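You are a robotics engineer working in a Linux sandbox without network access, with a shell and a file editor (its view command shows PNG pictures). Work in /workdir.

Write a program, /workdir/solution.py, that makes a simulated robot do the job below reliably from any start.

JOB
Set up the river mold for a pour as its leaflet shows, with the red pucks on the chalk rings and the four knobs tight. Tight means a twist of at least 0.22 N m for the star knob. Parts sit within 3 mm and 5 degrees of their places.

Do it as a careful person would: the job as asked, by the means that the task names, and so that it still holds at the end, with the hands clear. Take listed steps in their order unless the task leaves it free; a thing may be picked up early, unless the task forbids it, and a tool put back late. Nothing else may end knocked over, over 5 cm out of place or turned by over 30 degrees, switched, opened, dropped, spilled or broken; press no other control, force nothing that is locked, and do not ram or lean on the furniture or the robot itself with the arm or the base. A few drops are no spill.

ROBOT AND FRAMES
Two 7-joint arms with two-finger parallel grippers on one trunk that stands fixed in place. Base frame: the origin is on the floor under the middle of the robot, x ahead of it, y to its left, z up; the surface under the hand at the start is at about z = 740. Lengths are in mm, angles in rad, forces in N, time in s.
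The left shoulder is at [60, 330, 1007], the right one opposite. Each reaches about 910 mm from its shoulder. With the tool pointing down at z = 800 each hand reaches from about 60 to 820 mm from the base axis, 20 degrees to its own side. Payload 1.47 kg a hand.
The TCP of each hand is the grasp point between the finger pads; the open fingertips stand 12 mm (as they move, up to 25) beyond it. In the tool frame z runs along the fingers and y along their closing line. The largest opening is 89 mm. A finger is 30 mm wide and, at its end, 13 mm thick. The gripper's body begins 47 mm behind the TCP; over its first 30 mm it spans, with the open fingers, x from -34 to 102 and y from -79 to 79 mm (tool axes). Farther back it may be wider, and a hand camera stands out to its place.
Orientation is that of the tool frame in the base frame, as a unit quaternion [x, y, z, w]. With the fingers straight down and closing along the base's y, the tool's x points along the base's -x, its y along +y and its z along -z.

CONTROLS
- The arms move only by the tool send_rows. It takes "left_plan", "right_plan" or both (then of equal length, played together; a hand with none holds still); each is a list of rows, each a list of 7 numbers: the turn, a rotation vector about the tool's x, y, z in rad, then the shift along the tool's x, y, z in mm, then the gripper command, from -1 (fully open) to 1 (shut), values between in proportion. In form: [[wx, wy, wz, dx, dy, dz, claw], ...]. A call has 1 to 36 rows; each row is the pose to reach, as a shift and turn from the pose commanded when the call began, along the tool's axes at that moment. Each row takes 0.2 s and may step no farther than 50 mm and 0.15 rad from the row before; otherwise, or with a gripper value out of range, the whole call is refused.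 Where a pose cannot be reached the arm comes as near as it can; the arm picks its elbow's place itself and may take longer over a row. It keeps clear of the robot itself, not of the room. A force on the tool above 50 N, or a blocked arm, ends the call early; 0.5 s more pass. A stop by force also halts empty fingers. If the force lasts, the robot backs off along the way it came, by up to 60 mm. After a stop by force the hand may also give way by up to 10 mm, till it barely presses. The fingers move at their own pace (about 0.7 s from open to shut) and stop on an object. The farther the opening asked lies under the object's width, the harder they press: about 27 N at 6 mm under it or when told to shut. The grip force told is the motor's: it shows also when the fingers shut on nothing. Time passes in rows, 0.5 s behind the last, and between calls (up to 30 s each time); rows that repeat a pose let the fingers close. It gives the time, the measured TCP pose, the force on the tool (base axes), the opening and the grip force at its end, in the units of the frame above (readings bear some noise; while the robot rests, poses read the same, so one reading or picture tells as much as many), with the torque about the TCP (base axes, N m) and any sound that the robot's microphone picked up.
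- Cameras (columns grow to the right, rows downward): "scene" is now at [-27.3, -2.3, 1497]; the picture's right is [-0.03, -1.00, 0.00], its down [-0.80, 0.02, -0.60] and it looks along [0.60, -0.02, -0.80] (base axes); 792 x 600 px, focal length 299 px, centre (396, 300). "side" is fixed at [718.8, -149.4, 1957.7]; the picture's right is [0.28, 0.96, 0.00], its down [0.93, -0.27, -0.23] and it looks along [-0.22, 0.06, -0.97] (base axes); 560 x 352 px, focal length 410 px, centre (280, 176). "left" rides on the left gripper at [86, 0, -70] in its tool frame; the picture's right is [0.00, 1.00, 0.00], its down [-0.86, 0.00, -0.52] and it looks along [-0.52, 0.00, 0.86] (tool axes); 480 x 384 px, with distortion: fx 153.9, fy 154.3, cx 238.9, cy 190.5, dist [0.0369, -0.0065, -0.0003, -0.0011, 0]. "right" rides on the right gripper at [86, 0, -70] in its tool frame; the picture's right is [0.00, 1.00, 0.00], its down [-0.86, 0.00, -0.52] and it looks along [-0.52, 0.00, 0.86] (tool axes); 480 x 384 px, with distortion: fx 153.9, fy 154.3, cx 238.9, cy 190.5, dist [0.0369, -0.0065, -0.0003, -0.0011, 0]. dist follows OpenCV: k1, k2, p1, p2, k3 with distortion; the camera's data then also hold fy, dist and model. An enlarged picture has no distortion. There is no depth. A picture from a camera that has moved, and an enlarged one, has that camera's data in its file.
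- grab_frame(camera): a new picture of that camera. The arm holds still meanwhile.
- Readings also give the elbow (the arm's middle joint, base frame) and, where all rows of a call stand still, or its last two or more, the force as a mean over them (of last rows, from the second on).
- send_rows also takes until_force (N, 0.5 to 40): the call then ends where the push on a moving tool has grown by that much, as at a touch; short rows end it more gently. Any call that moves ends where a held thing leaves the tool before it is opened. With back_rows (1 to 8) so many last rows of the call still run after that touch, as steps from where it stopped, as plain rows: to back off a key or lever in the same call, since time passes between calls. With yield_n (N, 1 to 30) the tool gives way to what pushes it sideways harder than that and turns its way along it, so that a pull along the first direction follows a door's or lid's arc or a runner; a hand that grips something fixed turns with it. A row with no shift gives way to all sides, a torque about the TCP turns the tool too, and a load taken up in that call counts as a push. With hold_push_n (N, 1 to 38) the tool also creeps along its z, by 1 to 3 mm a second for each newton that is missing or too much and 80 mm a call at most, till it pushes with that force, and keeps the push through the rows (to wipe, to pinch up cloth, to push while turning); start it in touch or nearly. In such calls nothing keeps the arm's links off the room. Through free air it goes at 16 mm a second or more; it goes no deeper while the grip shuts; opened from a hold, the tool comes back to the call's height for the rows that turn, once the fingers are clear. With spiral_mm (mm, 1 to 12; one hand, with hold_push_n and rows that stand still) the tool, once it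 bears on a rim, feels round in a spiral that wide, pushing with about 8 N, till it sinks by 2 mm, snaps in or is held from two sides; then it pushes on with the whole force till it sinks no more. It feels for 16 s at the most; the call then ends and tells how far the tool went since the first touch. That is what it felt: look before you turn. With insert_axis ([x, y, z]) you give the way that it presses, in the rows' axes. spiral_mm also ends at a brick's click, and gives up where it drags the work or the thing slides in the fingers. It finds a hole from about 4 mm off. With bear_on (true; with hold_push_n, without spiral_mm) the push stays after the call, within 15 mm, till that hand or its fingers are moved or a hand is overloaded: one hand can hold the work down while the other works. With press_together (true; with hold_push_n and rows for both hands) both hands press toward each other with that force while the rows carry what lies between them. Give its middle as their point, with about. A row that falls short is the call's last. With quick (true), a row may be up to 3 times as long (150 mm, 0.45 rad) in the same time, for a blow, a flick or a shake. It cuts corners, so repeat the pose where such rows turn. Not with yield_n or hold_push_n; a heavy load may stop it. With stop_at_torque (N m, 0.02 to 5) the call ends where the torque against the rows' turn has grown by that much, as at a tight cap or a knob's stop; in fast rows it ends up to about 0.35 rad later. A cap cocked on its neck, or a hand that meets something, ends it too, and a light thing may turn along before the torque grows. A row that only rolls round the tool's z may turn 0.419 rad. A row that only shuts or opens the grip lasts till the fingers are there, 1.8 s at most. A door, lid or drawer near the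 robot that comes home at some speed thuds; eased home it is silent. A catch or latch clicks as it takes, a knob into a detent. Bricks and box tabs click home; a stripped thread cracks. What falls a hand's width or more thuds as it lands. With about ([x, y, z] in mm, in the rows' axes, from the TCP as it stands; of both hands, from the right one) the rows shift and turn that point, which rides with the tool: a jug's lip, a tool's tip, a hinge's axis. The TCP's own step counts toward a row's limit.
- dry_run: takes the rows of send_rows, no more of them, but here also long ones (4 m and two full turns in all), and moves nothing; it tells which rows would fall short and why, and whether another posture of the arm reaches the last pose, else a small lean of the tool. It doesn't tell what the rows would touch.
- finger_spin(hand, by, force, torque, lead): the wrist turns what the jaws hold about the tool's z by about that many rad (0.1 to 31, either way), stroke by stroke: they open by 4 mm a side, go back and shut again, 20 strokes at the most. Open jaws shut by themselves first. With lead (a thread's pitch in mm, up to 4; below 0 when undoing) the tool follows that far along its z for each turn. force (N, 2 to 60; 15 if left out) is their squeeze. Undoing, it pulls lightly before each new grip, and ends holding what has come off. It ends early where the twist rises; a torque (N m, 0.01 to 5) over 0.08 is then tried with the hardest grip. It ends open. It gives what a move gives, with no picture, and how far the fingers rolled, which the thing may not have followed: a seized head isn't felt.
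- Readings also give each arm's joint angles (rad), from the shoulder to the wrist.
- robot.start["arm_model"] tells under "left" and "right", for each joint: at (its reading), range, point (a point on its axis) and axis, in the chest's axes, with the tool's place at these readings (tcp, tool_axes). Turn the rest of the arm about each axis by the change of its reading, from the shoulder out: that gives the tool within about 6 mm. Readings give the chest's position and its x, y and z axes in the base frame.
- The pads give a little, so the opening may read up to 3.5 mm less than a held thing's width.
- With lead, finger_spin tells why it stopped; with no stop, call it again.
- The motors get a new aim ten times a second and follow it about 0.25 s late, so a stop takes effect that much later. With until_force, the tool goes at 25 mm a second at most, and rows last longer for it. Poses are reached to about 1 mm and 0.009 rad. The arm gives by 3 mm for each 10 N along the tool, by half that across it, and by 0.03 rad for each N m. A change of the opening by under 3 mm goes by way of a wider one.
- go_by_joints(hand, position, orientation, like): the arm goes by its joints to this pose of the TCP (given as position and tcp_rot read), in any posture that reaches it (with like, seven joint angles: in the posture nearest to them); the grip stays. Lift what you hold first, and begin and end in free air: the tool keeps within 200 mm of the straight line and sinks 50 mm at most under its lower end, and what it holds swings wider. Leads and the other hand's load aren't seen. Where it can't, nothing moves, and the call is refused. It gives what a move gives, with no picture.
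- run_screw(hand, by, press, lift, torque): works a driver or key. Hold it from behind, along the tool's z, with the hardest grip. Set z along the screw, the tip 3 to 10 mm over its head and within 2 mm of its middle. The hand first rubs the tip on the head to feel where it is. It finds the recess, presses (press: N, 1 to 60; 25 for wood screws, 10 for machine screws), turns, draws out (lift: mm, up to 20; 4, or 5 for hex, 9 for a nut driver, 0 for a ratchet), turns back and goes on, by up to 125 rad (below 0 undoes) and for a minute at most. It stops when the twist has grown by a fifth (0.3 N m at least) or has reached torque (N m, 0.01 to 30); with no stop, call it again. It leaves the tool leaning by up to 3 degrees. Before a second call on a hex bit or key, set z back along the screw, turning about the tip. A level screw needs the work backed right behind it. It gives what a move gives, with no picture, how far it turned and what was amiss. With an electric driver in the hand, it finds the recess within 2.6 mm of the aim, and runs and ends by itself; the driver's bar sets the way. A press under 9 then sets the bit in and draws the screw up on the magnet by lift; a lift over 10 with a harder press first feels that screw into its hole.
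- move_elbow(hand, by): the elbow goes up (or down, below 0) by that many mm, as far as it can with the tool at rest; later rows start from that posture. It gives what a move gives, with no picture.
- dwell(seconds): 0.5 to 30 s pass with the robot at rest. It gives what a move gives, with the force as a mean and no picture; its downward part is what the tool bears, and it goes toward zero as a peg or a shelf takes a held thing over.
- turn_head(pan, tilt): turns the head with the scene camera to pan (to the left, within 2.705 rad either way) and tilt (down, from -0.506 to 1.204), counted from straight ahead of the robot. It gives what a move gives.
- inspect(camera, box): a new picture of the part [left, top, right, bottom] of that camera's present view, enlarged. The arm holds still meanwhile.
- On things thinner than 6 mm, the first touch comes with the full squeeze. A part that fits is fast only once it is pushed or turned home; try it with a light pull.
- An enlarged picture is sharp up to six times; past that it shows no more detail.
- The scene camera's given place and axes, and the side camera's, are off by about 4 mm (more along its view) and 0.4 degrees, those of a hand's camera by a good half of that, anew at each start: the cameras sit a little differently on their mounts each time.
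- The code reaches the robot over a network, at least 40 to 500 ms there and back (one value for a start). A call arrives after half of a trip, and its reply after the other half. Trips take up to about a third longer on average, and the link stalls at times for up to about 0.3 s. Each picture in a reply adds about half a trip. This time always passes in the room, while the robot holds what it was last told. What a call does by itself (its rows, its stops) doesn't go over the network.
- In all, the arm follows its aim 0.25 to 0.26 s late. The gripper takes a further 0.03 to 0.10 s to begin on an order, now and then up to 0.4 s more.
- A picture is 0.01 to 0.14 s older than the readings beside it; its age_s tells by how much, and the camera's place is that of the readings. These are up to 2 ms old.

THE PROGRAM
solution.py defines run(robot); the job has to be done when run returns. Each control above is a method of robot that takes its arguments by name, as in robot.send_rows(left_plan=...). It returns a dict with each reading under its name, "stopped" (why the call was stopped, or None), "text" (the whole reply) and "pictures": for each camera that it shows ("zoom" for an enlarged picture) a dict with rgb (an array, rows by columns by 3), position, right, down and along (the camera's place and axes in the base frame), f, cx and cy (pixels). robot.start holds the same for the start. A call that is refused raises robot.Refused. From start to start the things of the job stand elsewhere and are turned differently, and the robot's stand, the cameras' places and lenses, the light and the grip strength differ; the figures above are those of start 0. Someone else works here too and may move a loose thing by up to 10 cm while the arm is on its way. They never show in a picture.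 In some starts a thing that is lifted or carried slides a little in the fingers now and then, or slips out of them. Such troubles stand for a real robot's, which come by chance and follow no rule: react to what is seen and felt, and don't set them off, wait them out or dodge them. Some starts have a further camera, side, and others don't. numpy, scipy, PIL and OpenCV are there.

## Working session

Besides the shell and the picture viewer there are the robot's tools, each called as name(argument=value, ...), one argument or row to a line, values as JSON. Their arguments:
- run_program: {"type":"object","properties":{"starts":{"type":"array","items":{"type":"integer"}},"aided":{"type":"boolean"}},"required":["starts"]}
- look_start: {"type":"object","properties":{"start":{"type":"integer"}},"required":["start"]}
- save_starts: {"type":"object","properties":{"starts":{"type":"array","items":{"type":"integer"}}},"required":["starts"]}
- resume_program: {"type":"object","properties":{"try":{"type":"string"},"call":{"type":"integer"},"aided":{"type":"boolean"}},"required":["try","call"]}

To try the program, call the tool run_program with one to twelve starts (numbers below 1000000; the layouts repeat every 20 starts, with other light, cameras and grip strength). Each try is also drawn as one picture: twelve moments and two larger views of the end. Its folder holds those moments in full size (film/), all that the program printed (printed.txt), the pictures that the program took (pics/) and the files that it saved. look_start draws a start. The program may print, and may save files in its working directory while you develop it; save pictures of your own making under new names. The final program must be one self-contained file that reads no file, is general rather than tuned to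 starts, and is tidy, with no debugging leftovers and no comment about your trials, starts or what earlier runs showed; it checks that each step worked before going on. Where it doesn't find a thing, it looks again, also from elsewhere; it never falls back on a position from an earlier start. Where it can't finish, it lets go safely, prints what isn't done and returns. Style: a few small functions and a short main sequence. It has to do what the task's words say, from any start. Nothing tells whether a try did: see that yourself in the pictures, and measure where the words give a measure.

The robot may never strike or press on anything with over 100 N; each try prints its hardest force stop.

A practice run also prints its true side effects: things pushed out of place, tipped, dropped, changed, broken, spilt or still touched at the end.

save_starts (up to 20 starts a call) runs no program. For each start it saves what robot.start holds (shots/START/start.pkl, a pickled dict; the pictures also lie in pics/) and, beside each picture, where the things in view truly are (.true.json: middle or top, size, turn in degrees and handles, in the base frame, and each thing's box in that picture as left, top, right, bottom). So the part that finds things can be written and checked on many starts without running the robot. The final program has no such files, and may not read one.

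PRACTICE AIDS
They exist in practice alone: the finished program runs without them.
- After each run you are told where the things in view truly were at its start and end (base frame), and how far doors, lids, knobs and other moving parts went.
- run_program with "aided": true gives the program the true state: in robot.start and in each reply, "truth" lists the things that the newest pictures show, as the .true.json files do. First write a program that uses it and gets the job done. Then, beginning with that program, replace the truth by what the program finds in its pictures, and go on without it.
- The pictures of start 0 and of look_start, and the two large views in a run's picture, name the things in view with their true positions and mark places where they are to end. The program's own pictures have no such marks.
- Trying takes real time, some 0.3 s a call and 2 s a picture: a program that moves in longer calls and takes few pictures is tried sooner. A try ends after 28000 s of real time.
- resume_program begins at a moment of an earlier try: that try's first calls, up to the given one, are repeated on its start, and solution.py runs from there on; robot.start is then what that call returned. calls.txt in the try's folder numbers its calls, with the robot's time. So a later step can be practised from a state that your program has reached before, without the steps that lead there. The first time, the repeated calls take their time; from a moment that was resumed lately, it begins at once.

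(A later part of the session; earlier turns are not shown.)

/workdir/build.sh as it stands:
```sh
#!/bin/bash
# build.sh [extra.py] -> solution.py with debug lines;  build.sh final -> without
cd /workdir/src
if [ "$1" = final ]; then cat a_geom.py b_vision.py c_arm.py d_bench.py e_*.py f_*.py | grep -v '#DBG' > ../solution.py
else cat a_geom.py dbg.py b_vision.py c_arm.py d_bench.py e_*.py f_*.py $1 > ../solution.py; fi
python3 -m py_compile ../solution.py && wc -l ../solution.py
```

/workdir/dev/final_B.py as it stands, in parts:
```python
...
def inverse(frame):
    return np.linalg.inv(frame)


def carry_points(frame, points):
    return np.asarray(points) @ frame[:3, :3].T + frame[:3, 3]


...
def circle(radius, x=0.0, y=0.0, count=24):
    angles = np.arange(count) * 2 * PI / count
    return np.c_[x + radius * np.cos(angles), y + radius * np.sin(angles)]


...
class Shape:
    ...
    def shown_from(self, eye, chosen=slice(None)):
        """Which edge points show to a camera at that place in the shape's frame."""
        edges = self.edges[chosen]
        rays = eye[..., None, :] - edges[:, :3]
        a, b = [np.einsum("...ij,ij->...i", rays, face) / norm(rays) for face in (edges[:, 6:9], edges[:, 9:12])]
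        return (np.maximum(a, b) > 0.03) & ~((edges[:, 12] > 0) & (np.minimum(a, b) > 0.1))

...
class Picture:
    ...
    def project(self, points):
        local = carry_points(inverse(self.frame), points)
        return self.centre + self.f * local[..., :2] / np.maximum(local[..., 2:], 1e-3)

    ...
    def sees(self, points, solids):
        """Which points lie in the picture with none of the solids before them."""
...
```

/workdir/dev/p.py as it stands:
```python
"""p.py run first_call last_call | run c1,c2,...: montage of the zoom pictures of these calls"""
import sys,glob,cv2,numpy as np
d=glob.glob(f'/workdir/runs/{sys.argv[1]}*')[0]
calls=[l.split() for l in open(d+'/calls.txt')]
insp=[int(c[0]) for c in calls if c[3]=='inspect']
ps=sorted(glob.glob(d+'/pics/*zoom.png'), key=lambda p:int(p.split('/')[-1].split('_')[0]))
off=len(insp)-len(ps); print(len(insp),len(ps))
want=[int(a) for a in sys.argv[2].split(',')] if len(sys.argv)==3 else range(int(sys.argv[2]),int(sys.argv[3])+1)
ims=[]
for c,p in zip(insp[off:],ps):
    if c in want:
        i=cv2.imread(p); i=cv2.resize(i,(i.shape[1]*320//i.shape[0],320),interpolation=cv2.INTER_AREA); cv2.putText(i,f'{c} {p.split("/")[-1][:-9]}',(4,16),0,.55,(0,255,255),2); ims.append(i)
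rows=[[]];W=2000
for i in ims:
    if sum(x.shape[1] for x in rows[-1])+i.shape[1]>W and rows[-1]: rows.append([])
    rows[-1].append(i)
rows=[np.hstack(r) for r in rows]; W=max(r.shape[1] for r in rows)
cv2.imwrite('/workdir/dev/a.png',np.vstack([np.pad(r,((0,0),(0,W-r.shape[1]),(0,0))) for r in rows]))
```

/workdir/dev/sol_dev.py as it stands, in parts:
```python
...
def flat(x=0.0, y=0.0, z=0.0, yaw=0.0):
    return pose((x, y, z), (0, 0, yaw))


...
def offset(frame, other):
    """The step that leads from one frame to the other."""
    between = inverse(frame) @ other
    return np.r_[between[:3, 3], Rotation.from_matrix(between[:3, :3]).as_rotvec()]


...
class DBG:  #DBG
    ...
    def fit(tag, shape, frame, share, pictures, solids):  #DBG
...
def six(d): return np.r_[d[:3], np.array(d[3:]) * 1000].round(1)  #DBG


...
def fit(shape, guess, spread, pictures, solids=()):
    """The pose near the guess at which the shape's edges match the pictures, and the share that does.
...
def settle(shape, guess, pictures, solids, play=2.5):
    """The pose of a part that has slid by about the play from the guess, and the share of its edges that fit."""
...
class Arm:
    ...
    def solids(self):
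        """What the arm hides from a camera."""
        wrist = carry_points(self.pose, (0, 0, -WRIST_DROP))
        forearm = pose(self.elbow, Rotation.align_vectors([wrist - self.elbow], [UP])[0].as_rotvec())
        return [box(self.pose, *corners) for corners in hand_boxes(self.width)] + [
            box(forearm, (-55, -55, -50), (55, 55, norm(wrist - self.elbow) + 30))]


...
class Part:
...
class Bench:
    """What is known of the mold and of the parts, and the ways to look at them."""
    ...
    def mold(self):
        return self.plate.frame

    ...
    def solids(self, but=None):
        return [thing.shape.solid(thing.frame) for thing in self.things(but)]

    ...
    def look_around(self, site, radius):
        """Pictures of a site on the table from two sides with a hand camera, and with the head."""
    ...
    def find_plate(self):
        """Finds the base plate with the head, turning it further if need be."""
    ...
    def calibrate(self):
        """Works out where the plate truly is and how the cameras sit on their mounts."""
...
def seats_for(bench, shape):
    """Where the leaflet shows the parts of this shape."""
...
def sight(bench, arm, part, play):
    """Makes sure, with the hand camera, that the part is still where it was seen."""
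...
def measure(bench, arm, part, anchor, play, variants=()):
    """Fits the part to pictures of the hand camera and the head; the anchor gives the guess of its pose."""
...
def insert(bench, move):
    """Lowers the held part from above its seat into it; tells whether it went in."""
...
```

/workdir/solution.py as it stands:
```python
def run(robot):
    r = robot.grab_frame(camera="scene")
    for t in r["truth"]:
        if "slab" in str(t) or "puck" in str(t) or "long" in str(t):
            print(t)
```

View /workdir/dev/a.png

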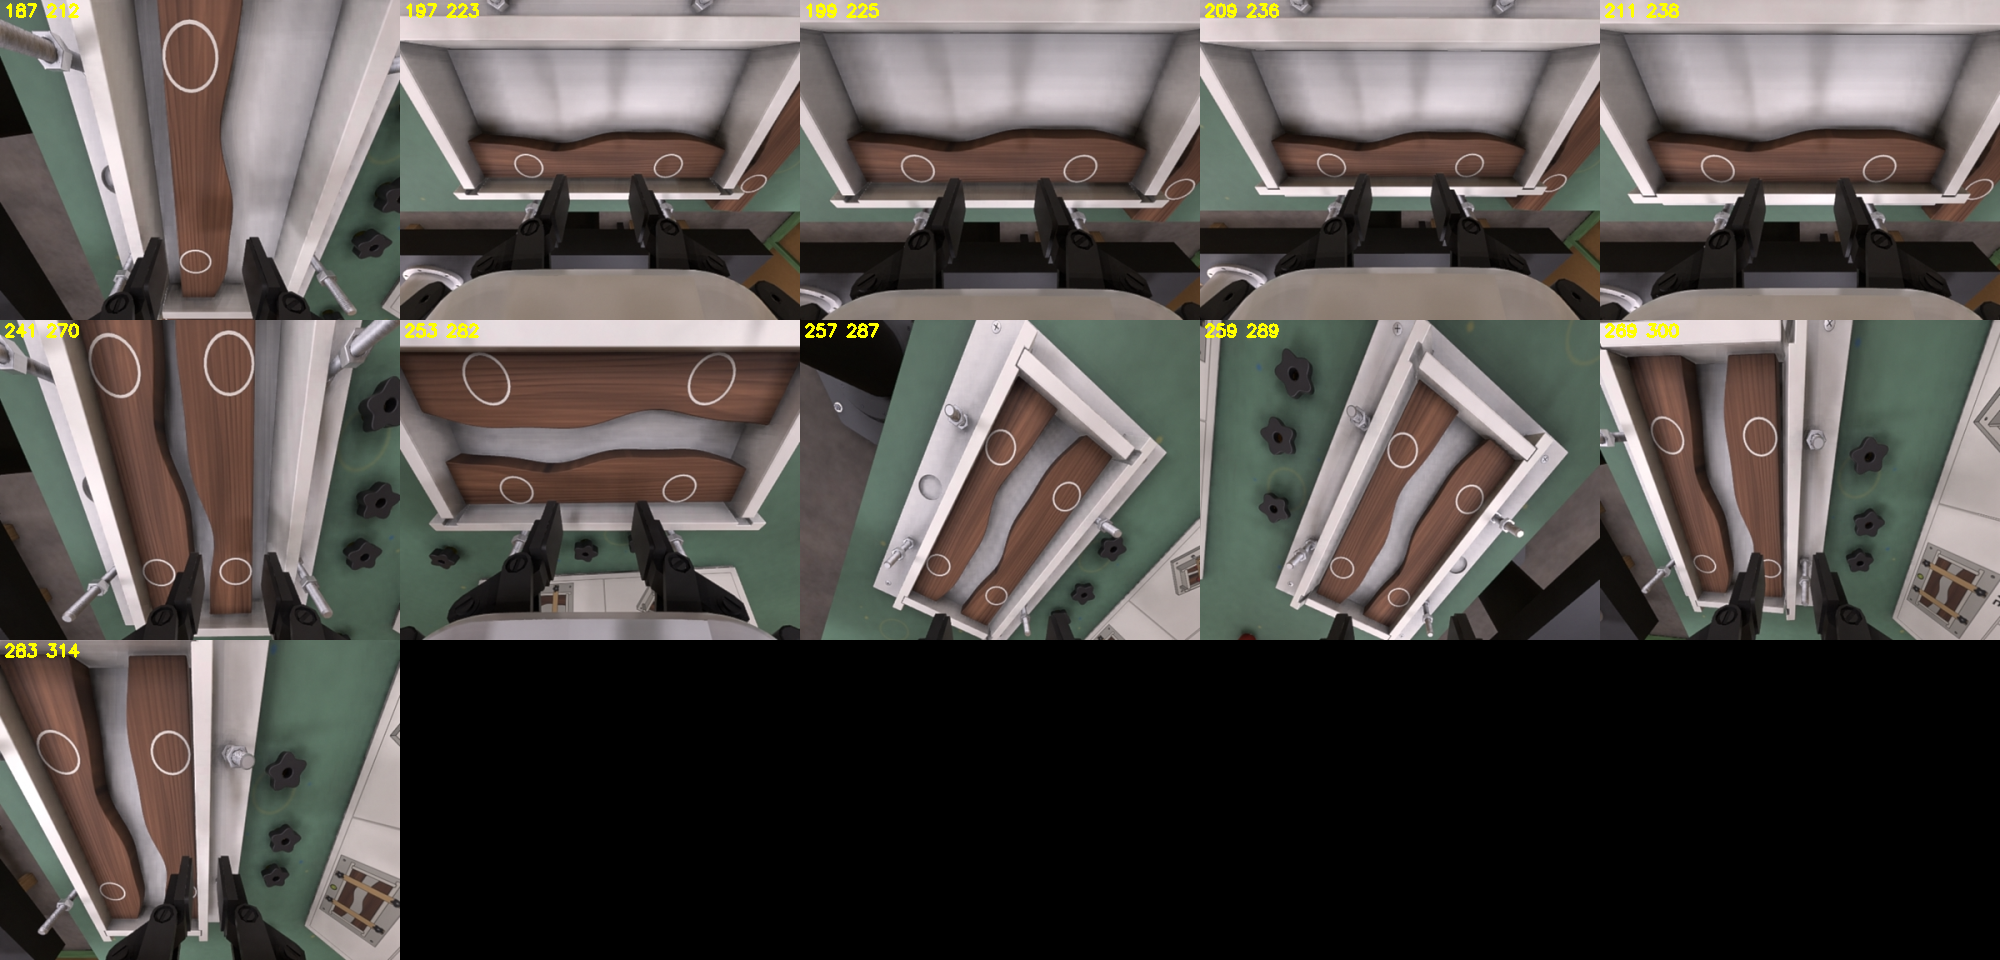

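resume_program(
  try="035_start125",
  call=265,
  aided=true,
)

```text
start 125: the program ran to its end; ended at 394 s after 1 calls; force stops 0; side effects: none; picture: runs/036_start125/film.png
truly, at the start (base frame, mm): long mold wall middle [507.0, 114.0, 762.0], turned 0.0 degrees; short mold wall middle [475.0, 213.0, 762.0], turned -83.0 degrees; walnut slab middle [456.0, -285.0, 751.0], turned -6.0 degrees; clamp bar middle [449.0, -456.0, 748.0], turned -95.0 degrees; long mold wall middle [472.0, 157.0, 762.0], turned 2.0 degrees; short mold wall middle [680.0, 365.0, 762.0], turned -53.0 degrees; walnut slab middle [517.0, -380.0, 751.0], turned 175.0 degrees; clamp bar middle [545.0, -585.0, 748.0], turned -140.0 degrees; hold-down puck middle [425.0, 370.0, 751.0], turned 167.0 degrees; hold-down puck middle [380.0, 290.0, 751.0], turned 121.0 degrees; hold-down puck middle [592.0, 232.0, 751.0], turned -37.0 degrees; hold-down puck middle [356.0, 352.0, 751.0], turned -168.0 degrees; bubble level middle [575.0, 381.0, 747.0], turned -54.0 degrees; star knob middle [642.0, -301.0, 750.0], turned 1.0 degrees; star knob middle [627.0, -96.0, 750.0], turned 160.0 degrees; star knob middle [610.0, -22.0, 750.0], turned -115.0 degrees
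truly, at the end (base frame, mm): long mold wall middle [531.0, -80.0, 775.0], turned 90.0 degrees; short mold wall middle [465.0, -216.0, 775.0], turned -90.0 degrees; walnut slab middle [498.0, -80.0, 770.0], turned 90.0 degrees; clamp bar middle [449.0, -456.0, 748.0], turned -95.0 degrees; long mold wall middle [399.0, -80.0, 775.0], turned -90.0 degrees; short mold wall middle [465.0, 56.0, 775.0], turned -90.0 degrees; walnut slab middle [429.0, -80.0, 770.0], turned -90.0 degrees; clamp bar middle [545.0, -585.0, 748.0], turned -140.0 degrees; hold-down puck middle [425.0, 370.0, 751.0], turned 167.0 degrees; hold-down puck middle [380.0, 290.0, 751.0], turned 121.0 degrees; hold-down puck middle [592.0, 232.0, 751.0], turned -37.0 degrees; hold-down puck middle [356.0, 352.0, 751.0], turned -168.0 degrees; bubble level middle [575.0, 381.0, 747.0], turned -54.0 degrees; star knob middle [642.0, -301.0, 750.0], turned 1.0 degrees; star knob middle [627.0, -96.0, 750.0], turned 160.0 degrees; star knob middle [610.0, -22.0, 750.0], turned -115.0 degrees
{'name': 'long mold wall', 'centre': [531.0, -80.0, 775.0], 'size': [310.0, 12.0, 44.0], 'yaw': 90.0, 'tilt': 0, 'foot_top_z': [753.0, 797.0]}
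{'name': 'walnut slab', 'centre': [498.0, -80.0, 770.0], 'size': [258.0, 47.0, 22.0], 'yaw': 90.0, 'tilt': 0, 'foot_top_z': [759.0, 781.0]}
{'name': 'long mold wall', 'centre': [399.0, -80.0, 775.0], 'size': [310.0, 12.0, 44.0], 'yaw': -90.0, 'tilt': 0, 'foot_top_z': [753.0, 797.0]}
{'name': 'walnut slab', 'centre': [429.0, -80.0, 770.0], 'size': [258.0, 47.0, 22.0], 'yaw': -90.0, 'tilt': 0, 'foot_top_z': [759.0, 781.0]}
{'name': 'hold-down puck', 'centre': [425.0, 370.0, 751.0], 'size': [26.0, 26.0, 22.0], 'yaw': 167.0, 'tilt': 0, 'foot_top_z': [740.0, 762.0]}
{'name': 'hold-down puck', 'centre': [380.0, 290.0, 751.0], 'size': [26.0, 26.0, 22.0], 'yaw': 121.0, 'tilt': 0, 'foot_top_z': [740.0, 762.0]}
{'name': 'hold-down puck', 'centre': [592.0, 232.0, 751.0], 'size': [26.0, 26.0, 22.0], 'yaw': -37.0, 'tilt': 0, 'foot_top_z': [740.0, 762.0]}
{'name': 'hold-down puck', 'centre': [356.0, 352.0, 751.0], 'size': [26.0, 26.0, 22.0], 'yaw': -168.0, 'tilt': 0, 'foot_top_z': [740.0, 762.0]}
```

```bash
cd /workdir && ./build.sh && cp solution.py dev/sol_dev.py && cp dev/final_B.py solution.py && ls runs/035_start125/pics | head -30 && cat runs/035_start125/pics/282_zoom.json; sed -n 1,50p runs/035_start125/calls.txt | awk '{printf "%s %s | ", $1,$4}'; ls dev; nproc
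```

```text
1847 ../solution.py
000_left.json
000_left.png
000_right.json
000_right.png
000_scene.json
000_scene.png
000_side.json
000_side.png
002_scene.json
002_scene.png
007_zoom.json
007_zoom.png
008_zoom.json
008_zoom.png
009_zoom.json
009_zoom.png
013_zoom.json
013_zoom.png
016_zoom.json
016_zoom.png
018_zoom.json
018_zoom.png
021_zoom.json
021_zoom.png
027_zoom.json
027_zoom.png
030_zoom.json
030_zoom.png
032_zoom.json
032_zoom.png
{"position": [417.7, -81.4, 916.1], "right": [0.0008, 1.0, -0.0013], "down": [0.8565, -0.0, 0.5161], "along": [0.5161, -0.0015, -0.8565], "f": 211.5, "cx": 235.2, "cy": 198.0, "age_s": 0.038}1 turn_head | 2 grab_frame | 3 go_by_joints | 4 go_by_joints | 5 go_by_joints | 6 inspect | 7 inspect | 8 inspect | 9 go_by_joints | 10 go_by_joints | 11 inspect | 12 go_by_joints | 13 inspect | 14 go_by_joints | 15 inspect | 16 go_by_joints | 17 inspect | 18 go_by_joints | 19 go_by_joints | 20 go_by_joints | 21 go_by_joints | 22 inspect | 23 go_by_joints | 24 inspect | 25 go_by_joints | 26 inspect | 27 go_by_joints | 28 inspect | 29 go_by_joints | 30 go_by_joints | 31 inspect | 32 inspect | 33 inspect | 34 inspect | 35 go_by_joints | 36 go_by_joints | 37 send_rows | 38 inspect | 39 send_rows | 40 inspect | 41 send_rows | 42 send_rows | 43 send_rows | 44 send_rows | 45 send_rows | 46 go_by_joints | 47 inspect | 48 inspect | 49 inspect | 50 send_rows | a.png
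b.png
ba.pkl
ba.py
cal.py
cal2.py
cal3.py
cal4.py
case.py
chan.py
chan2.py
drops.py
ed.py
ends.py
ends032.png
final_A.py
final_B.py
h.py
h2.py
hh.sh
hv.py
ins.py
kk.py
kt.py
kt2.py
layouts.py
lib0.py
log.sh
m.py
near.py
near2.py
ov.py
ov0.png
ov1.png
p.py
p1.txt
p2.txt
pk.py
plan.py
plates.pkl
sol_dev.py
st.py
sum.sh
t.py
t1.py
t2.py
t3.py
tr.py
tv.py
u.py
2
```

```bash
cd /workdir && grep -h "review slab seated" runs/02*/log.txt runs/030*/log.txt 2>/dev/null | head -60
```

```text
[744s #432] review slab seated 0.78 0.76 [ 0.1  1.6  0.   0.   0.  -0.8]
[1066s #465] review slab seated 0.79 0.74 [ 0.   0.7  0.   0.   0.  -3.2]
[1148s #515] review slab seated 0.81 0.75 [ 0.1 -0.1  0.   0.   0.  -4.3]
[1346s #662] review slab seated 0.85 0.78 [ 0.3 -0.1  0.   0.   0.  -4. ]
[832s #514] review slab seated 0.66 0.62 [  0.1  -0.2  -0.    0.    0.  -13. ]
[533s #363] review slab seated 0.81 0.74 [-0.1  0.2  0.   0.   0.  -1.9]
[628s #448] review slab seated 0.82 0.73 [-0.1  0.2  0.   0.   0.  -2.5]
[744s #559] review slab seated 0.85 0.74 [-0.2  0.2 -0.   0.   0.  -1.8]
[771s #580] review slab seated 0.85 0.74 [-0.2  0.2  0.   0.   0.  -1.7]
[906s #694] review slab seated 0.84 0.61 [-0.1  0.1  0.   0.   0.  -2.2]
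[1115s #801] review slab seated 0.84 0.6 [-0.1  0.1  0.   0.   0.  -2.2]
[1270s #925] review slab seated 0.86 0.62 [-0.1  0.1 -0.   0.   0.  -2.3]
[765s #631] review slab seated 0.79 0.71 [-0.1  0.6  0.   0.   0.  -1.1]
[953s #821] review slab seated 0.86 0.76 [-0.1  0.3  0.   0.   0.  -1.8]
[985s #843] review slab seated 0.86 0.75 [-0.1  0.3  0.   0.   0.  -1.7]
[1585s #1043] review slab seated 0.86 0.7 [-0.1  0.2 -0.   0.   0.  -1.7]
[2091s #1218] review slab seated 0.85 0.64 [-0.   0.2  0.   0.   0.  -1.7]
[2591s #1414] review slab seated 0.86 0.66 [-0.1  0.2 -0.   0.   0.  -1.6]
[2388s #1853] review slab seated 0.73 0.69 [-1.7  1.   0.   0.   0.  -0.3]
[2457s #1910] review slab seated 0.73 0.7 [-1.8  1.1 -0.   0.   0.  -0.7]
[1067s #541] review slab seated 0.7 0.66 [ 1.5  0.2  0.   0.   0.  -1.4]
[1135s #605] review slab seated 0.7 0.66 [ 1.5  0.2  0.   0.   0.  -1.4]
[1359s #777] review slab seated 0.79 0.74 [ 0.3  0.3  0.   0.   0.  -1.6]
[1529s #934] review slab seated 0.82 0.69 [ 0.2  0.2 -0.   0.   0.  -1.6]
[1648s #1005] review slab seated 0.82 0.69 [ 0.2  0.2  0.   0.   0.  -1.5]
[1833s #1122] review slab seated 0.82 0.69 [ 0.2  0.2 -0.   0.   0.  -1.5]
[1911s #1151] review slab seated 0.82 0.68 [ 0.2  0.2  0.   0.   0.  -1.7]
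[2035s #1218] review slab seated 0.81 0.68 [ 0.1  0.2  0.   0.   0.  -1.7]
[2190s #1318] review slab seated 0.81 0.63 [ 0.2  0.2  0.   0.   0.  -1.6]
[506s #362] review slab seated 0.82 0.77 [ 0.   0.   0.   0.   0.  -2.3]
[537s #383] review slab seated 0.83 0.78 [ 0.   0.1 -0.   0.   0.  -2.3]
[846s #600] review slab seated 0.81 0.78 [-0.1  0.3  0.   0.   0.   0.6]
[921s #670] review slab seated 0.81 0.78 [-0.   0.4  0.   0.   0.   1.2]
[1032s #788] review slab seated 0.84 0.81 [-0.1  0.3  0.   0.   0.   1.6]
[1125s #873] review slab seated 0.8 0.71 [-0.2  0.3  0.   0.   0.   1.8]
[623s #362] review slab seated 0.74 0.71 [ 0.3  0.9  0.   0.   0.  -0.6]
[704s #416] review slab seated 0.74 0.71 [ 0.3  0.9  0.   0.   0.  -0.6]
[411s #291] review slab seated 0.7 0.66 [ 0.2 -1.   0.   0.   0.  12.2]
[604s #469] review slab seated 0.8 0.74 [ 0.6 -0.9  0.   0.   0.   9.5]
[1515s #733] review slab seated 0.82 0.66 [ 0.6 -0.9  0.   0.   0.   7.6]
[357s #263] review slab seated 0.8 0.73 [-0.   0.1  0.   0.   0.  -3.3]
[540s #438] review slab seated 0.84 0.75 [-0.1 -0.1  0.   0.   0.  -3. ]
[1423s #679] review slab seated 0.86 0.68 [-0.1 -0.1  0.   0.   0.  -2.8]
[379s #225] review slab seated 0.79 0.75 [-0.1  0.5 -0.   0.   0.  -0.1]
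[473s #283] review slab seated 0.81 0.76 [-0.   0.2  0.   0.   0.   0.8]
[692s #451] review slab seated 0.87 0.82 [-0.   0.1 -0.   0.   0.   1.1]
[1688s #723] review slab seated 0.86 0.72 [-0.   0.1 -0.   0.   0.   0.8]
[402s #295] review slab seated 0.78 0.76 [ 0.1 -0.   0.   0.   0.  -2.7]
[446s #327] review slab seated 0.77 0.74 [ 0.1  0.   0.   0.   0.  -2.8]
[632s #507] review slab seated 0.81 0.78 [ 0.1  0.  -0.   0.   0.  -2.7]
[1527s #751] review slab seated 0.88 0.77 [ 0.1 -0.1  0.   0.   0.  -2.7]
[427s #301] review slab seated 0.76 0.73 [ 0.1  0.2  0.   0.   0.  -3.3]
[608s #471] review slab seated 0.84 0.8 [ 0.1  0.1  0.   0.   0.  -3.3]
[1488s #704] review slab seated 0.85 0.73 [-0.   0.1 -0.   0.   0.  -3.4]
[521s #386] review slab seated 0.72 0.68 [ 0.3  0.7  0.   0.   0.  -0.7]
[702s #557] review slab seated 0.81 0.75 [0.2 0.2 0.  0.  0.  0.1]
[1568s #785] review slab seated 0.85 0.67 [0.2 0.2 0.  0.  0.  0.2]
[497s #356] review slab seated 0.68 0.65 [ 0.3  1.   0.   0.   0.  -1.3]
[660s #515] review slab seated 0.75 0.7 [ 0.4  0.9 -0.   0.   0.  -0.1]
[710s #562] review slab seated 0.77 0.62 [0.3 0.7 0.  0.  0.  2.3]
```

```bash
cd /workdir && cat > dev/mock.py <<'E'
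"""A robot that hands out the pictures of a recorded try."""
import sys,glob,json,cv2,numpy as np,os,pickle
sys.path.insert(0,'/workdir/dev')
os.makedirs('/tmp/mock',exist_ok=True); os.chdir('/tmp/mock')
import sol_dev as S
from scipy.spatial.transform import Rotation
def load(p):
    d=json.load(open(p[:-4]+'.json')); d['rgb']=cv2.imread(p)[...,::-1].copy(); return d
class Mock:
    class Refused(Exception): pass
    def __init__(s,run):
        s.d=d=glob.glob(f'/workdir/runs/{run}*')[0]
        s.calls=[(int(l.split()[0]),l.split()[3]) for l in open(d+'/calls.txt')]
        s.insp=[c for c,k in s.calls if k=='inspect']
        s.ps=dict(zip(s.insp,sorted(glob.glob(d+'/pics/*zoom.png'), key=lambda p:int(p.split('/')[-1].split('_')[0]))))
        s.i=0
        s.state={'t':0,'text':'','stopped':None}
        for side,y in (('left',560),('right',-560)):
            s.state|={side+'_position':[250,y,1000],side+'_tcp_rot':[1,0,0,0],side+'_width':88.8,side+'_wrist_force':[0,0,0],side+'_ft_torque':[0,0,0],side+'_elbow':[40,y*.7,1300]}
        s.start=s.state|{'pictures':{k:load(f'{d}/pics/000_{k}.png') for k in ('scene','left','right')}}
    def at(s,call): s.i=s.insp.index(call)
    def turn_head(s,**k): return s.state
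    def grab_frame(s,**k): return {'pictures':{'scene':load(s.d+'/pics/002_scene.png')}}
    def inspect(s,**k):
        s.i+=1; return {'pictures':{'zoom':load(s.ps[s.insp[s.i-1]])}}
    def go_by_joints(s,hand,position,orientation,like):
        s.state=s.state|{hand+'_position':position,hand+'_tcp_rot':orientation}; return s.state
    def send_rows(s,**k): return s.state
    def surveys(s):
        t=''.join({'inspect':'i','go_by_joints':'g'}.get(k,'s') for c,k in s.calls)
        import re
        return [m.start()+2 for m in re.finditer('gig+ig+iiii',t)]
def bench_of(run):
    r=Mock(run); b=S.Bench(r); f=f'/tmp/mock/{run}.pkl'
    if not os.path.exists(f):
        b.find_plate(); b.calibrate()
        pickle.dump((b.mold,b.head_frame,b.head.white,[(a.camera.mount,a.camera.white) for a in b.arms]),open(f,'wb'))
    mold,b.head_frame,b.head.white,cams=pickle.load(open(f,'rb'))
    b.plate=S.Part(S.PLATE,mold)
    b.studs=[S.Part(shape,b.mold@S.flat(x,y,shape.height)) for x,y in S.STUDS for shape in (S.STUD,S.NUT)]
    for a,(m,w) in zip(b.arms,cams): a.camera.mount,a.camera.white=m,w
    return r,b
def seat_all(b,*shapes):
    for sh in shapes:
        for seat in S.seats_for(b,sh):
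            p=S.Part(sh,seat.frame); p.is_seated=True; b.parts.append(p)
E
cat > dev/slab1.py <<'E'
from mock import *
r,b=bench_of('035_start125'); print(b.mold[:3,3], r.surveys())
seat_all(b,S.LONG_WALL,S.SHORT_WALL,S.SLAB)
slab=[p for p in b.parts if p.shape is S.SLAB][0]; seat=slab.frame.copy(); print(seat[:3,3])
arm=b.arms[1]; arm.width=49
r.at(251); S.sight(b,arm,slab,5.0); print('sight',S.six(S.offset(seat,slab.frame)))
g=slab.frame.copy(); sh=S.measure(b,arm,slab,lambda:g,1.5); print('check',sh,S.six(S.offset(seat,slab.frame)),S.DBG.note)
r.at(257); close=b.look_around(b.mold[:2,3],190)
for y in (0,1.2,3.5):
    f,sh=S.settle(S.SLAB,seat@S.flat(0,y),close,b.solids(slab)); print('review',y,sh,S.six(S.offset(seat,f)))
    S.DBG.fit('rev',S.SLAB,f,sh,close,b.solids(slab))
E
cd dev && time python3 slab1.py; ls /tmp/mock
```

```text
[465.47 -79.86 759.  ] [26, 257, 515, 772]
[501.87 -79.78 781.  ]
sight [0.1 1.4 0.  0.  0.  3.9]
check 0.6042022362307432 [ 0.3  0.8 -1.3 -0.   2.2  7.2] 0.60 0.60 moved [ 0.1 -0.7 -1.3  0.   2.2  3.3] 12
review 0 0.7620041673559326 [ 0.3  1.8  0.   0.   0.  10.3]
review 1.2 0.7602109980395859 [ 0.3  1.8 -0.   0.   0.  10.4]
review 3.5 0.7606448750569829 [ 0.3  1.7 -0.   0.   0.  10.1]
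035_start125.pkl
d001_cal.jpg
d002_cal.jpg
d003_cal.jpg
d004_cal.jpg
d005_cal.jpg
d006_cal.jpg
d007_cal.jpg
d008_cal.jpg
d009_head.jpg
d010_sight.jpg
d011_reg.jpg
d012_watch.jpg
d013_reg.jpg
d014_reg.jpg
d015_rev.jpg
d016_rev.jpg
d017_rev.jpg
log.txt
real	0m47.987s
user	1m11.028s
sys	0m0.581s
```

```bash
cd /workdir && cat > dev/slab2.py <<'E'
from mock import *
r,b=bench_of('035_start125')
seat_all(b,S.LONG_WALL,S.SHORT_WALL,S.SLAB)
slab=[p for p in b.parts if p.shape is S.SLAB][0]; seat=slab.frame.copy()
r.at(257); close=b.look_around(b.mold[:2,3],190)
f,sh=S.settle(S.SLAB,seat,close,b.solids(slab))
for i,p in enumerate(close):
    g,s=S.settle(S.SLAB,f,[p],b.solids(slab),1.5); print(i,s,S.six(S.offset(seat,g)), p.frame[:3,3]-b.mold[:3,3])
g,s=S.fit(S.SLAB,f,(1.5,1.5,1.5,.03,.01,.01),close,b.solids(slab)); print('6dof',s,S.six(S.offset(seat,g)))
ims=[]
for p in close:
    k=3
    im=cv2.resize(np.clip(p.image*300,0,255).astype(np.uint8)[...,::-1],None,fx=k,fy=k,interpolation=cv2.INTER_CUBIC)
    keep=S.SLAB.shown_from(S.carry_points(S.inverse(f),p.frame[:3,3]))&p.sees(S.carry_points(f,S.SLAB.points),b.solids(slab))
    u=p.project(S.carry_points(f,S.SLAB.points[keep]))*k
    for q in u: cv2.circle(im,(int(q[0]*16-8),int(q[1]*16-8)),20,(255,0,255),-1,cv2.LINE_AA,4)
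    lo=np.maximum(u.min(0)-40,0).astype(int); hi=(u.max(0)+40).astype(int)
    im=im[lo[1]:hi[1],lo[0]:hi[0]]
    if im.shape[1]>im.shape[0]*1.5: im=np.rot90(im)
    ims.append(cv2.resize(im,(im.shape[1]*1000//im.shape[0],1000)))
cv2.imwrite('/workdir/dev/a.png',np.hstack(ims))
E
cd dev && python3 slab2.py
```

```text
0 0.7441605964177399 [ 2.   1.9  0.   0.   0.  10.2] [-45.26  70.75 292.67]
1 0.7369845422157212 [1.1 1.6 0.  0.  0.  8.4] [ 45.73 -69.61 293.17]
2 0.875435106147439 [ 0.3  1.7  0.   0.   0.  10.3] [-492.18   71.06  734.46]
6dof 0.7619435010387405 [  0.3   1.8  -0.2 -10.8  -1.3  10.9]
```

View /workdir/dev/a.png

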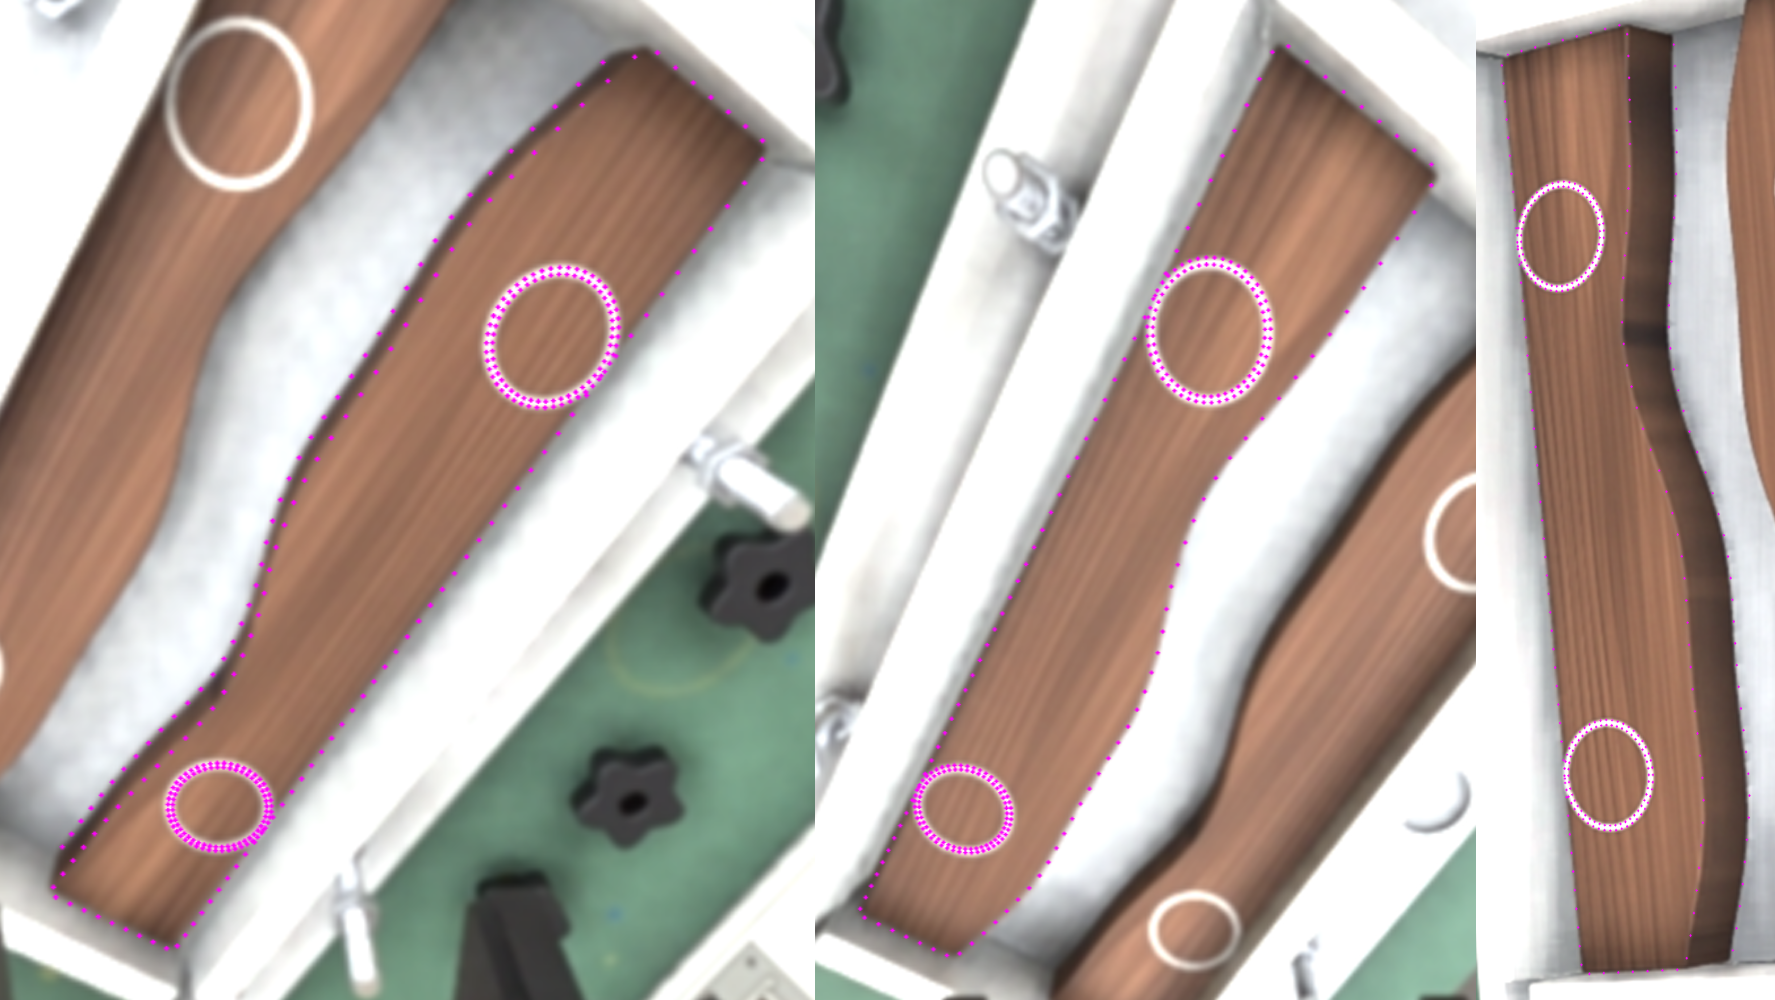

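```bash
cd /workdir && cat > dev/slab3.py <<'E'
from mock import *
import re
for run in sorted(os.path.basename(d) for d in glob.glob('/workdir/runs/035*')):
    r,b=bench_of(run)
    seat_all(b,S.LONG_WALL,S.SHORT_WALL,S.SLAB)
    out=[]
    for c in r.surveys()[1:]:
        r.at(c); close=b.look_around(b.mold[:2,3],190)
        row=[]
        for slab in [p for p in b.parts if p.shape is S.SLAB]:
            f,sh=S.settle(S.SLAB,slab.frame,close,b.solids(slab))
            row.append((sh,S.six(S.offset(slab.frame,f))[[0,1,5]]))
        if min(x[0] for x in row)>0.55: out.append(f'#{c} '+' '.join(f'{s:.2f}{o}' for s,o in row))
        if len(out)==2: break
    print(run,b.mold[:2,3],' | '.join(out),flush=True)
E
cd dev && (OMP_NUM_THREADS=1 nohup python3 slab3.py > /tmp/slab3.txt 2>&1 &) ; python3 - <<'E'
import re
for run in ('035_start126','035_start127'):
    calls=[(int(l.split()[0]),l.split()[3]) for l in open(f'/workdir/runs/{run}/calls.txt')]
    t=''.join({'inspect':'i','go_by_joints':'g','finger_spin':'F'}.get(k,'s') for c,k in calls)
    for k in range(0,min(len(t),1000),100): print(k+1,' '.join(t[j:j+10] for j in range(k,k+100,10)))
E
```

```text
1 ssgggiiigg igigigiggg gigigigigg iiiiggsisi sssssgiiis iiissiiiss siiisggggs isisssssgi iisiiissii isiiisiiis
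101 ssiiisgggg sisisssssg iiisiiissi iisiiisiii sssiiisgsi sisssssgii isiiissiii sssiiisggg gsisisssss giiisiiiss
201 iiisssiiis gsisisssss giiisiiiss iiisssiiis gssisssiii isgsisisss ssgiiisiii ssiiisssii isgssisssi iiisgigigg
301 iiiiggsisi sssssggiii siiissiiis iiissiiiss siiisgsisi sssssgiiis iiissiiisi iissiiisss iiisggggsi sisggggigi
401 ggiiiiggig iggiggsisi sssssgiiis iiissiiisi iisssiiisg sisissssii issiiissii issiiissii isssiiisgg gggsisisss
501 ssggiiisii issiiisssi iisggggggi giggiiiigg igiggigggs isisssssgg giiisiiiss iiisssiiis gggsisisss ssgiiisiii
601 ssiiisiiis siiisssiii sgigiggiii igsisissss sgiiisiiis siiisssiii sgsisissss sggiiisiii ssiiisssii isgsisisss
701 ssgggiiisi iissiiiFFF sssiiigsis isssssggii isiiissiii FFFsssiiig sisisssssg iiisiiissi iiFFFsssii iggggggsis
801 isssssgiii siiissiiis ssiiisgggg ggsisissss sgiiisiiis siiisiiisi iiFFFsssii igggggsisi sssssggiii siiissiiis
901 iiisiiisss iiisgggggi giggiiii       
1 ssgggiiigg igigigiggg gigigigigg iiiiggigig giggigiggi ggsisissss sgsssggiii ggigiggigg igiggiggsi sisssssgii
101 isiiissiii siiisiiiss siiisgsisi sssssgggii igggssisis ssssssgggg gggiiisiii ssiiisssii isgsisisss ssgiiisiii
201 ssiiisiiis iiisssiiis ggggsisiss sssgiiisii issiiisiii siiisiiisi iisiiissii isiiisiiis iiisiiisii issiiisiii
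301 siiisiiisi iisgiiisii issiiissss ggggigiggi iiiggsisis ssssgiiisi iissiiisii isiiisiiis iiisiiissi iisiiisiii
401 siiisiiisi iissiiisii isiiisiiis iiisggiiis iiissiiiss ssggggigig giiiiggsis isssssssss ggggigiggi iiiggsisis
501 ssssgiiisi iissiiisii isiiisssii isgsisisss sssgiiisii issiiisssi iisggggsis issssssgii isiiissiii siiisiiisi
601 iisiiisiii ssiiisiiis iiisiiisii isiiissiii siiisiiisi iisiiisggi iisiiissii issssgigig giiiiggsis issssiiiss
701 siiisgsisi sssssssssg igiggiiiig gigiggiggi giggiggsis isssssgggi iiggggssis isssssssgg gggggiiisi iissiiisss
801 iiisgsisis ssssgiiisi iissiiisss iiisgsisis sssssssgig iggiiiigsi sisssssgii isiiissiii sssiiisgss isssiiiisg
901 sisisssssg sssgigiggi iiiggigigg igigigiggi giggiggigi ggigigigig gsisisssss ggiiisiiis siiisssiii sgssisssii
```

View /workdir/runs/035_start127/film.png

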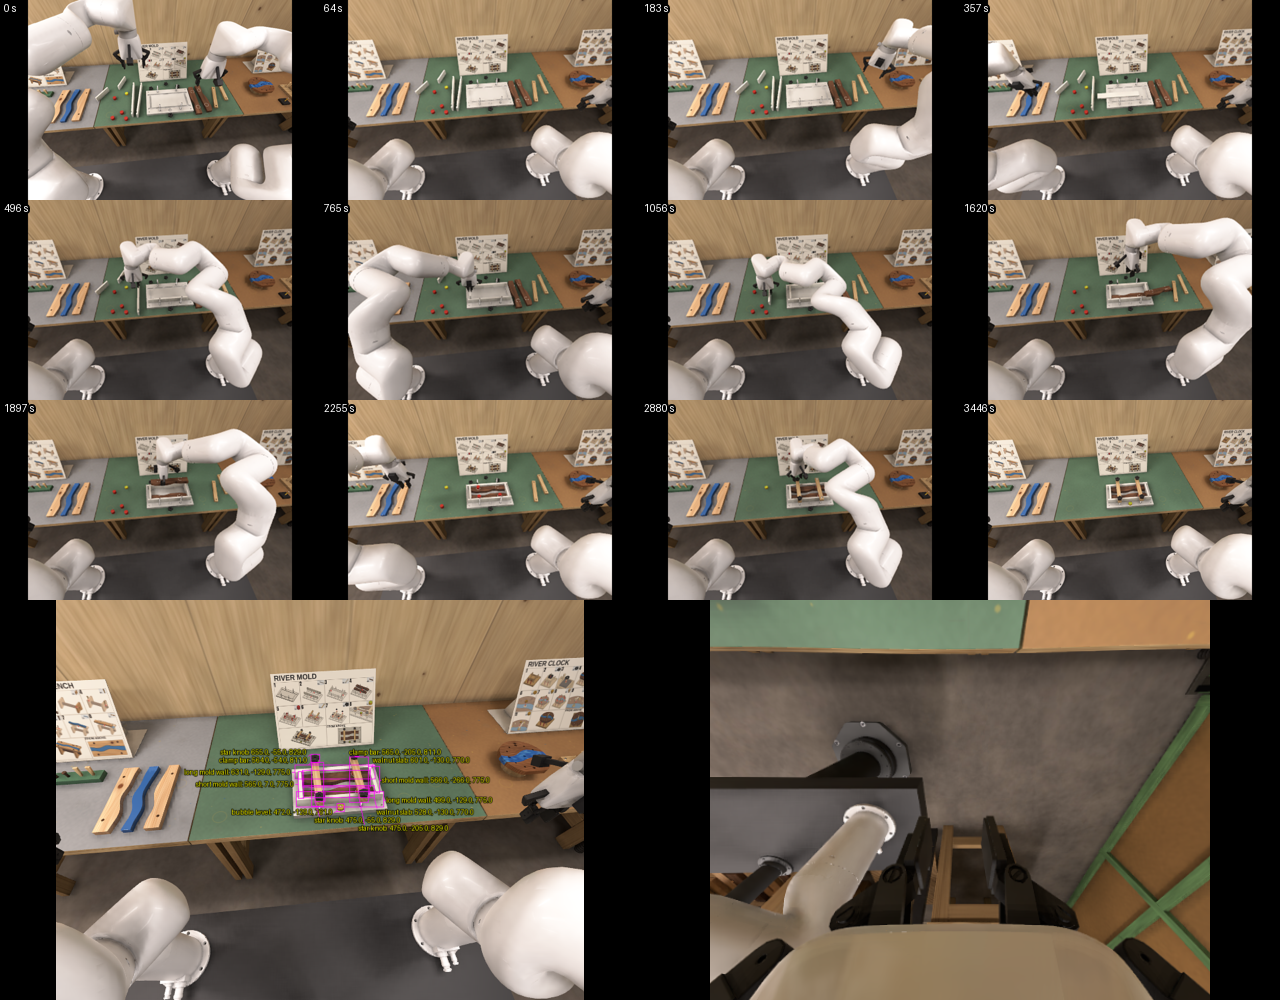

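```bash
cd /workdir && python3 dev/p.py 035_start127 238,242,247,251,255,259,263,272,276,284,292,297,301,305,309,313,338,340,357,361,366,370,374,378,382,391,403,416,432,433
```

```text
759 759
```

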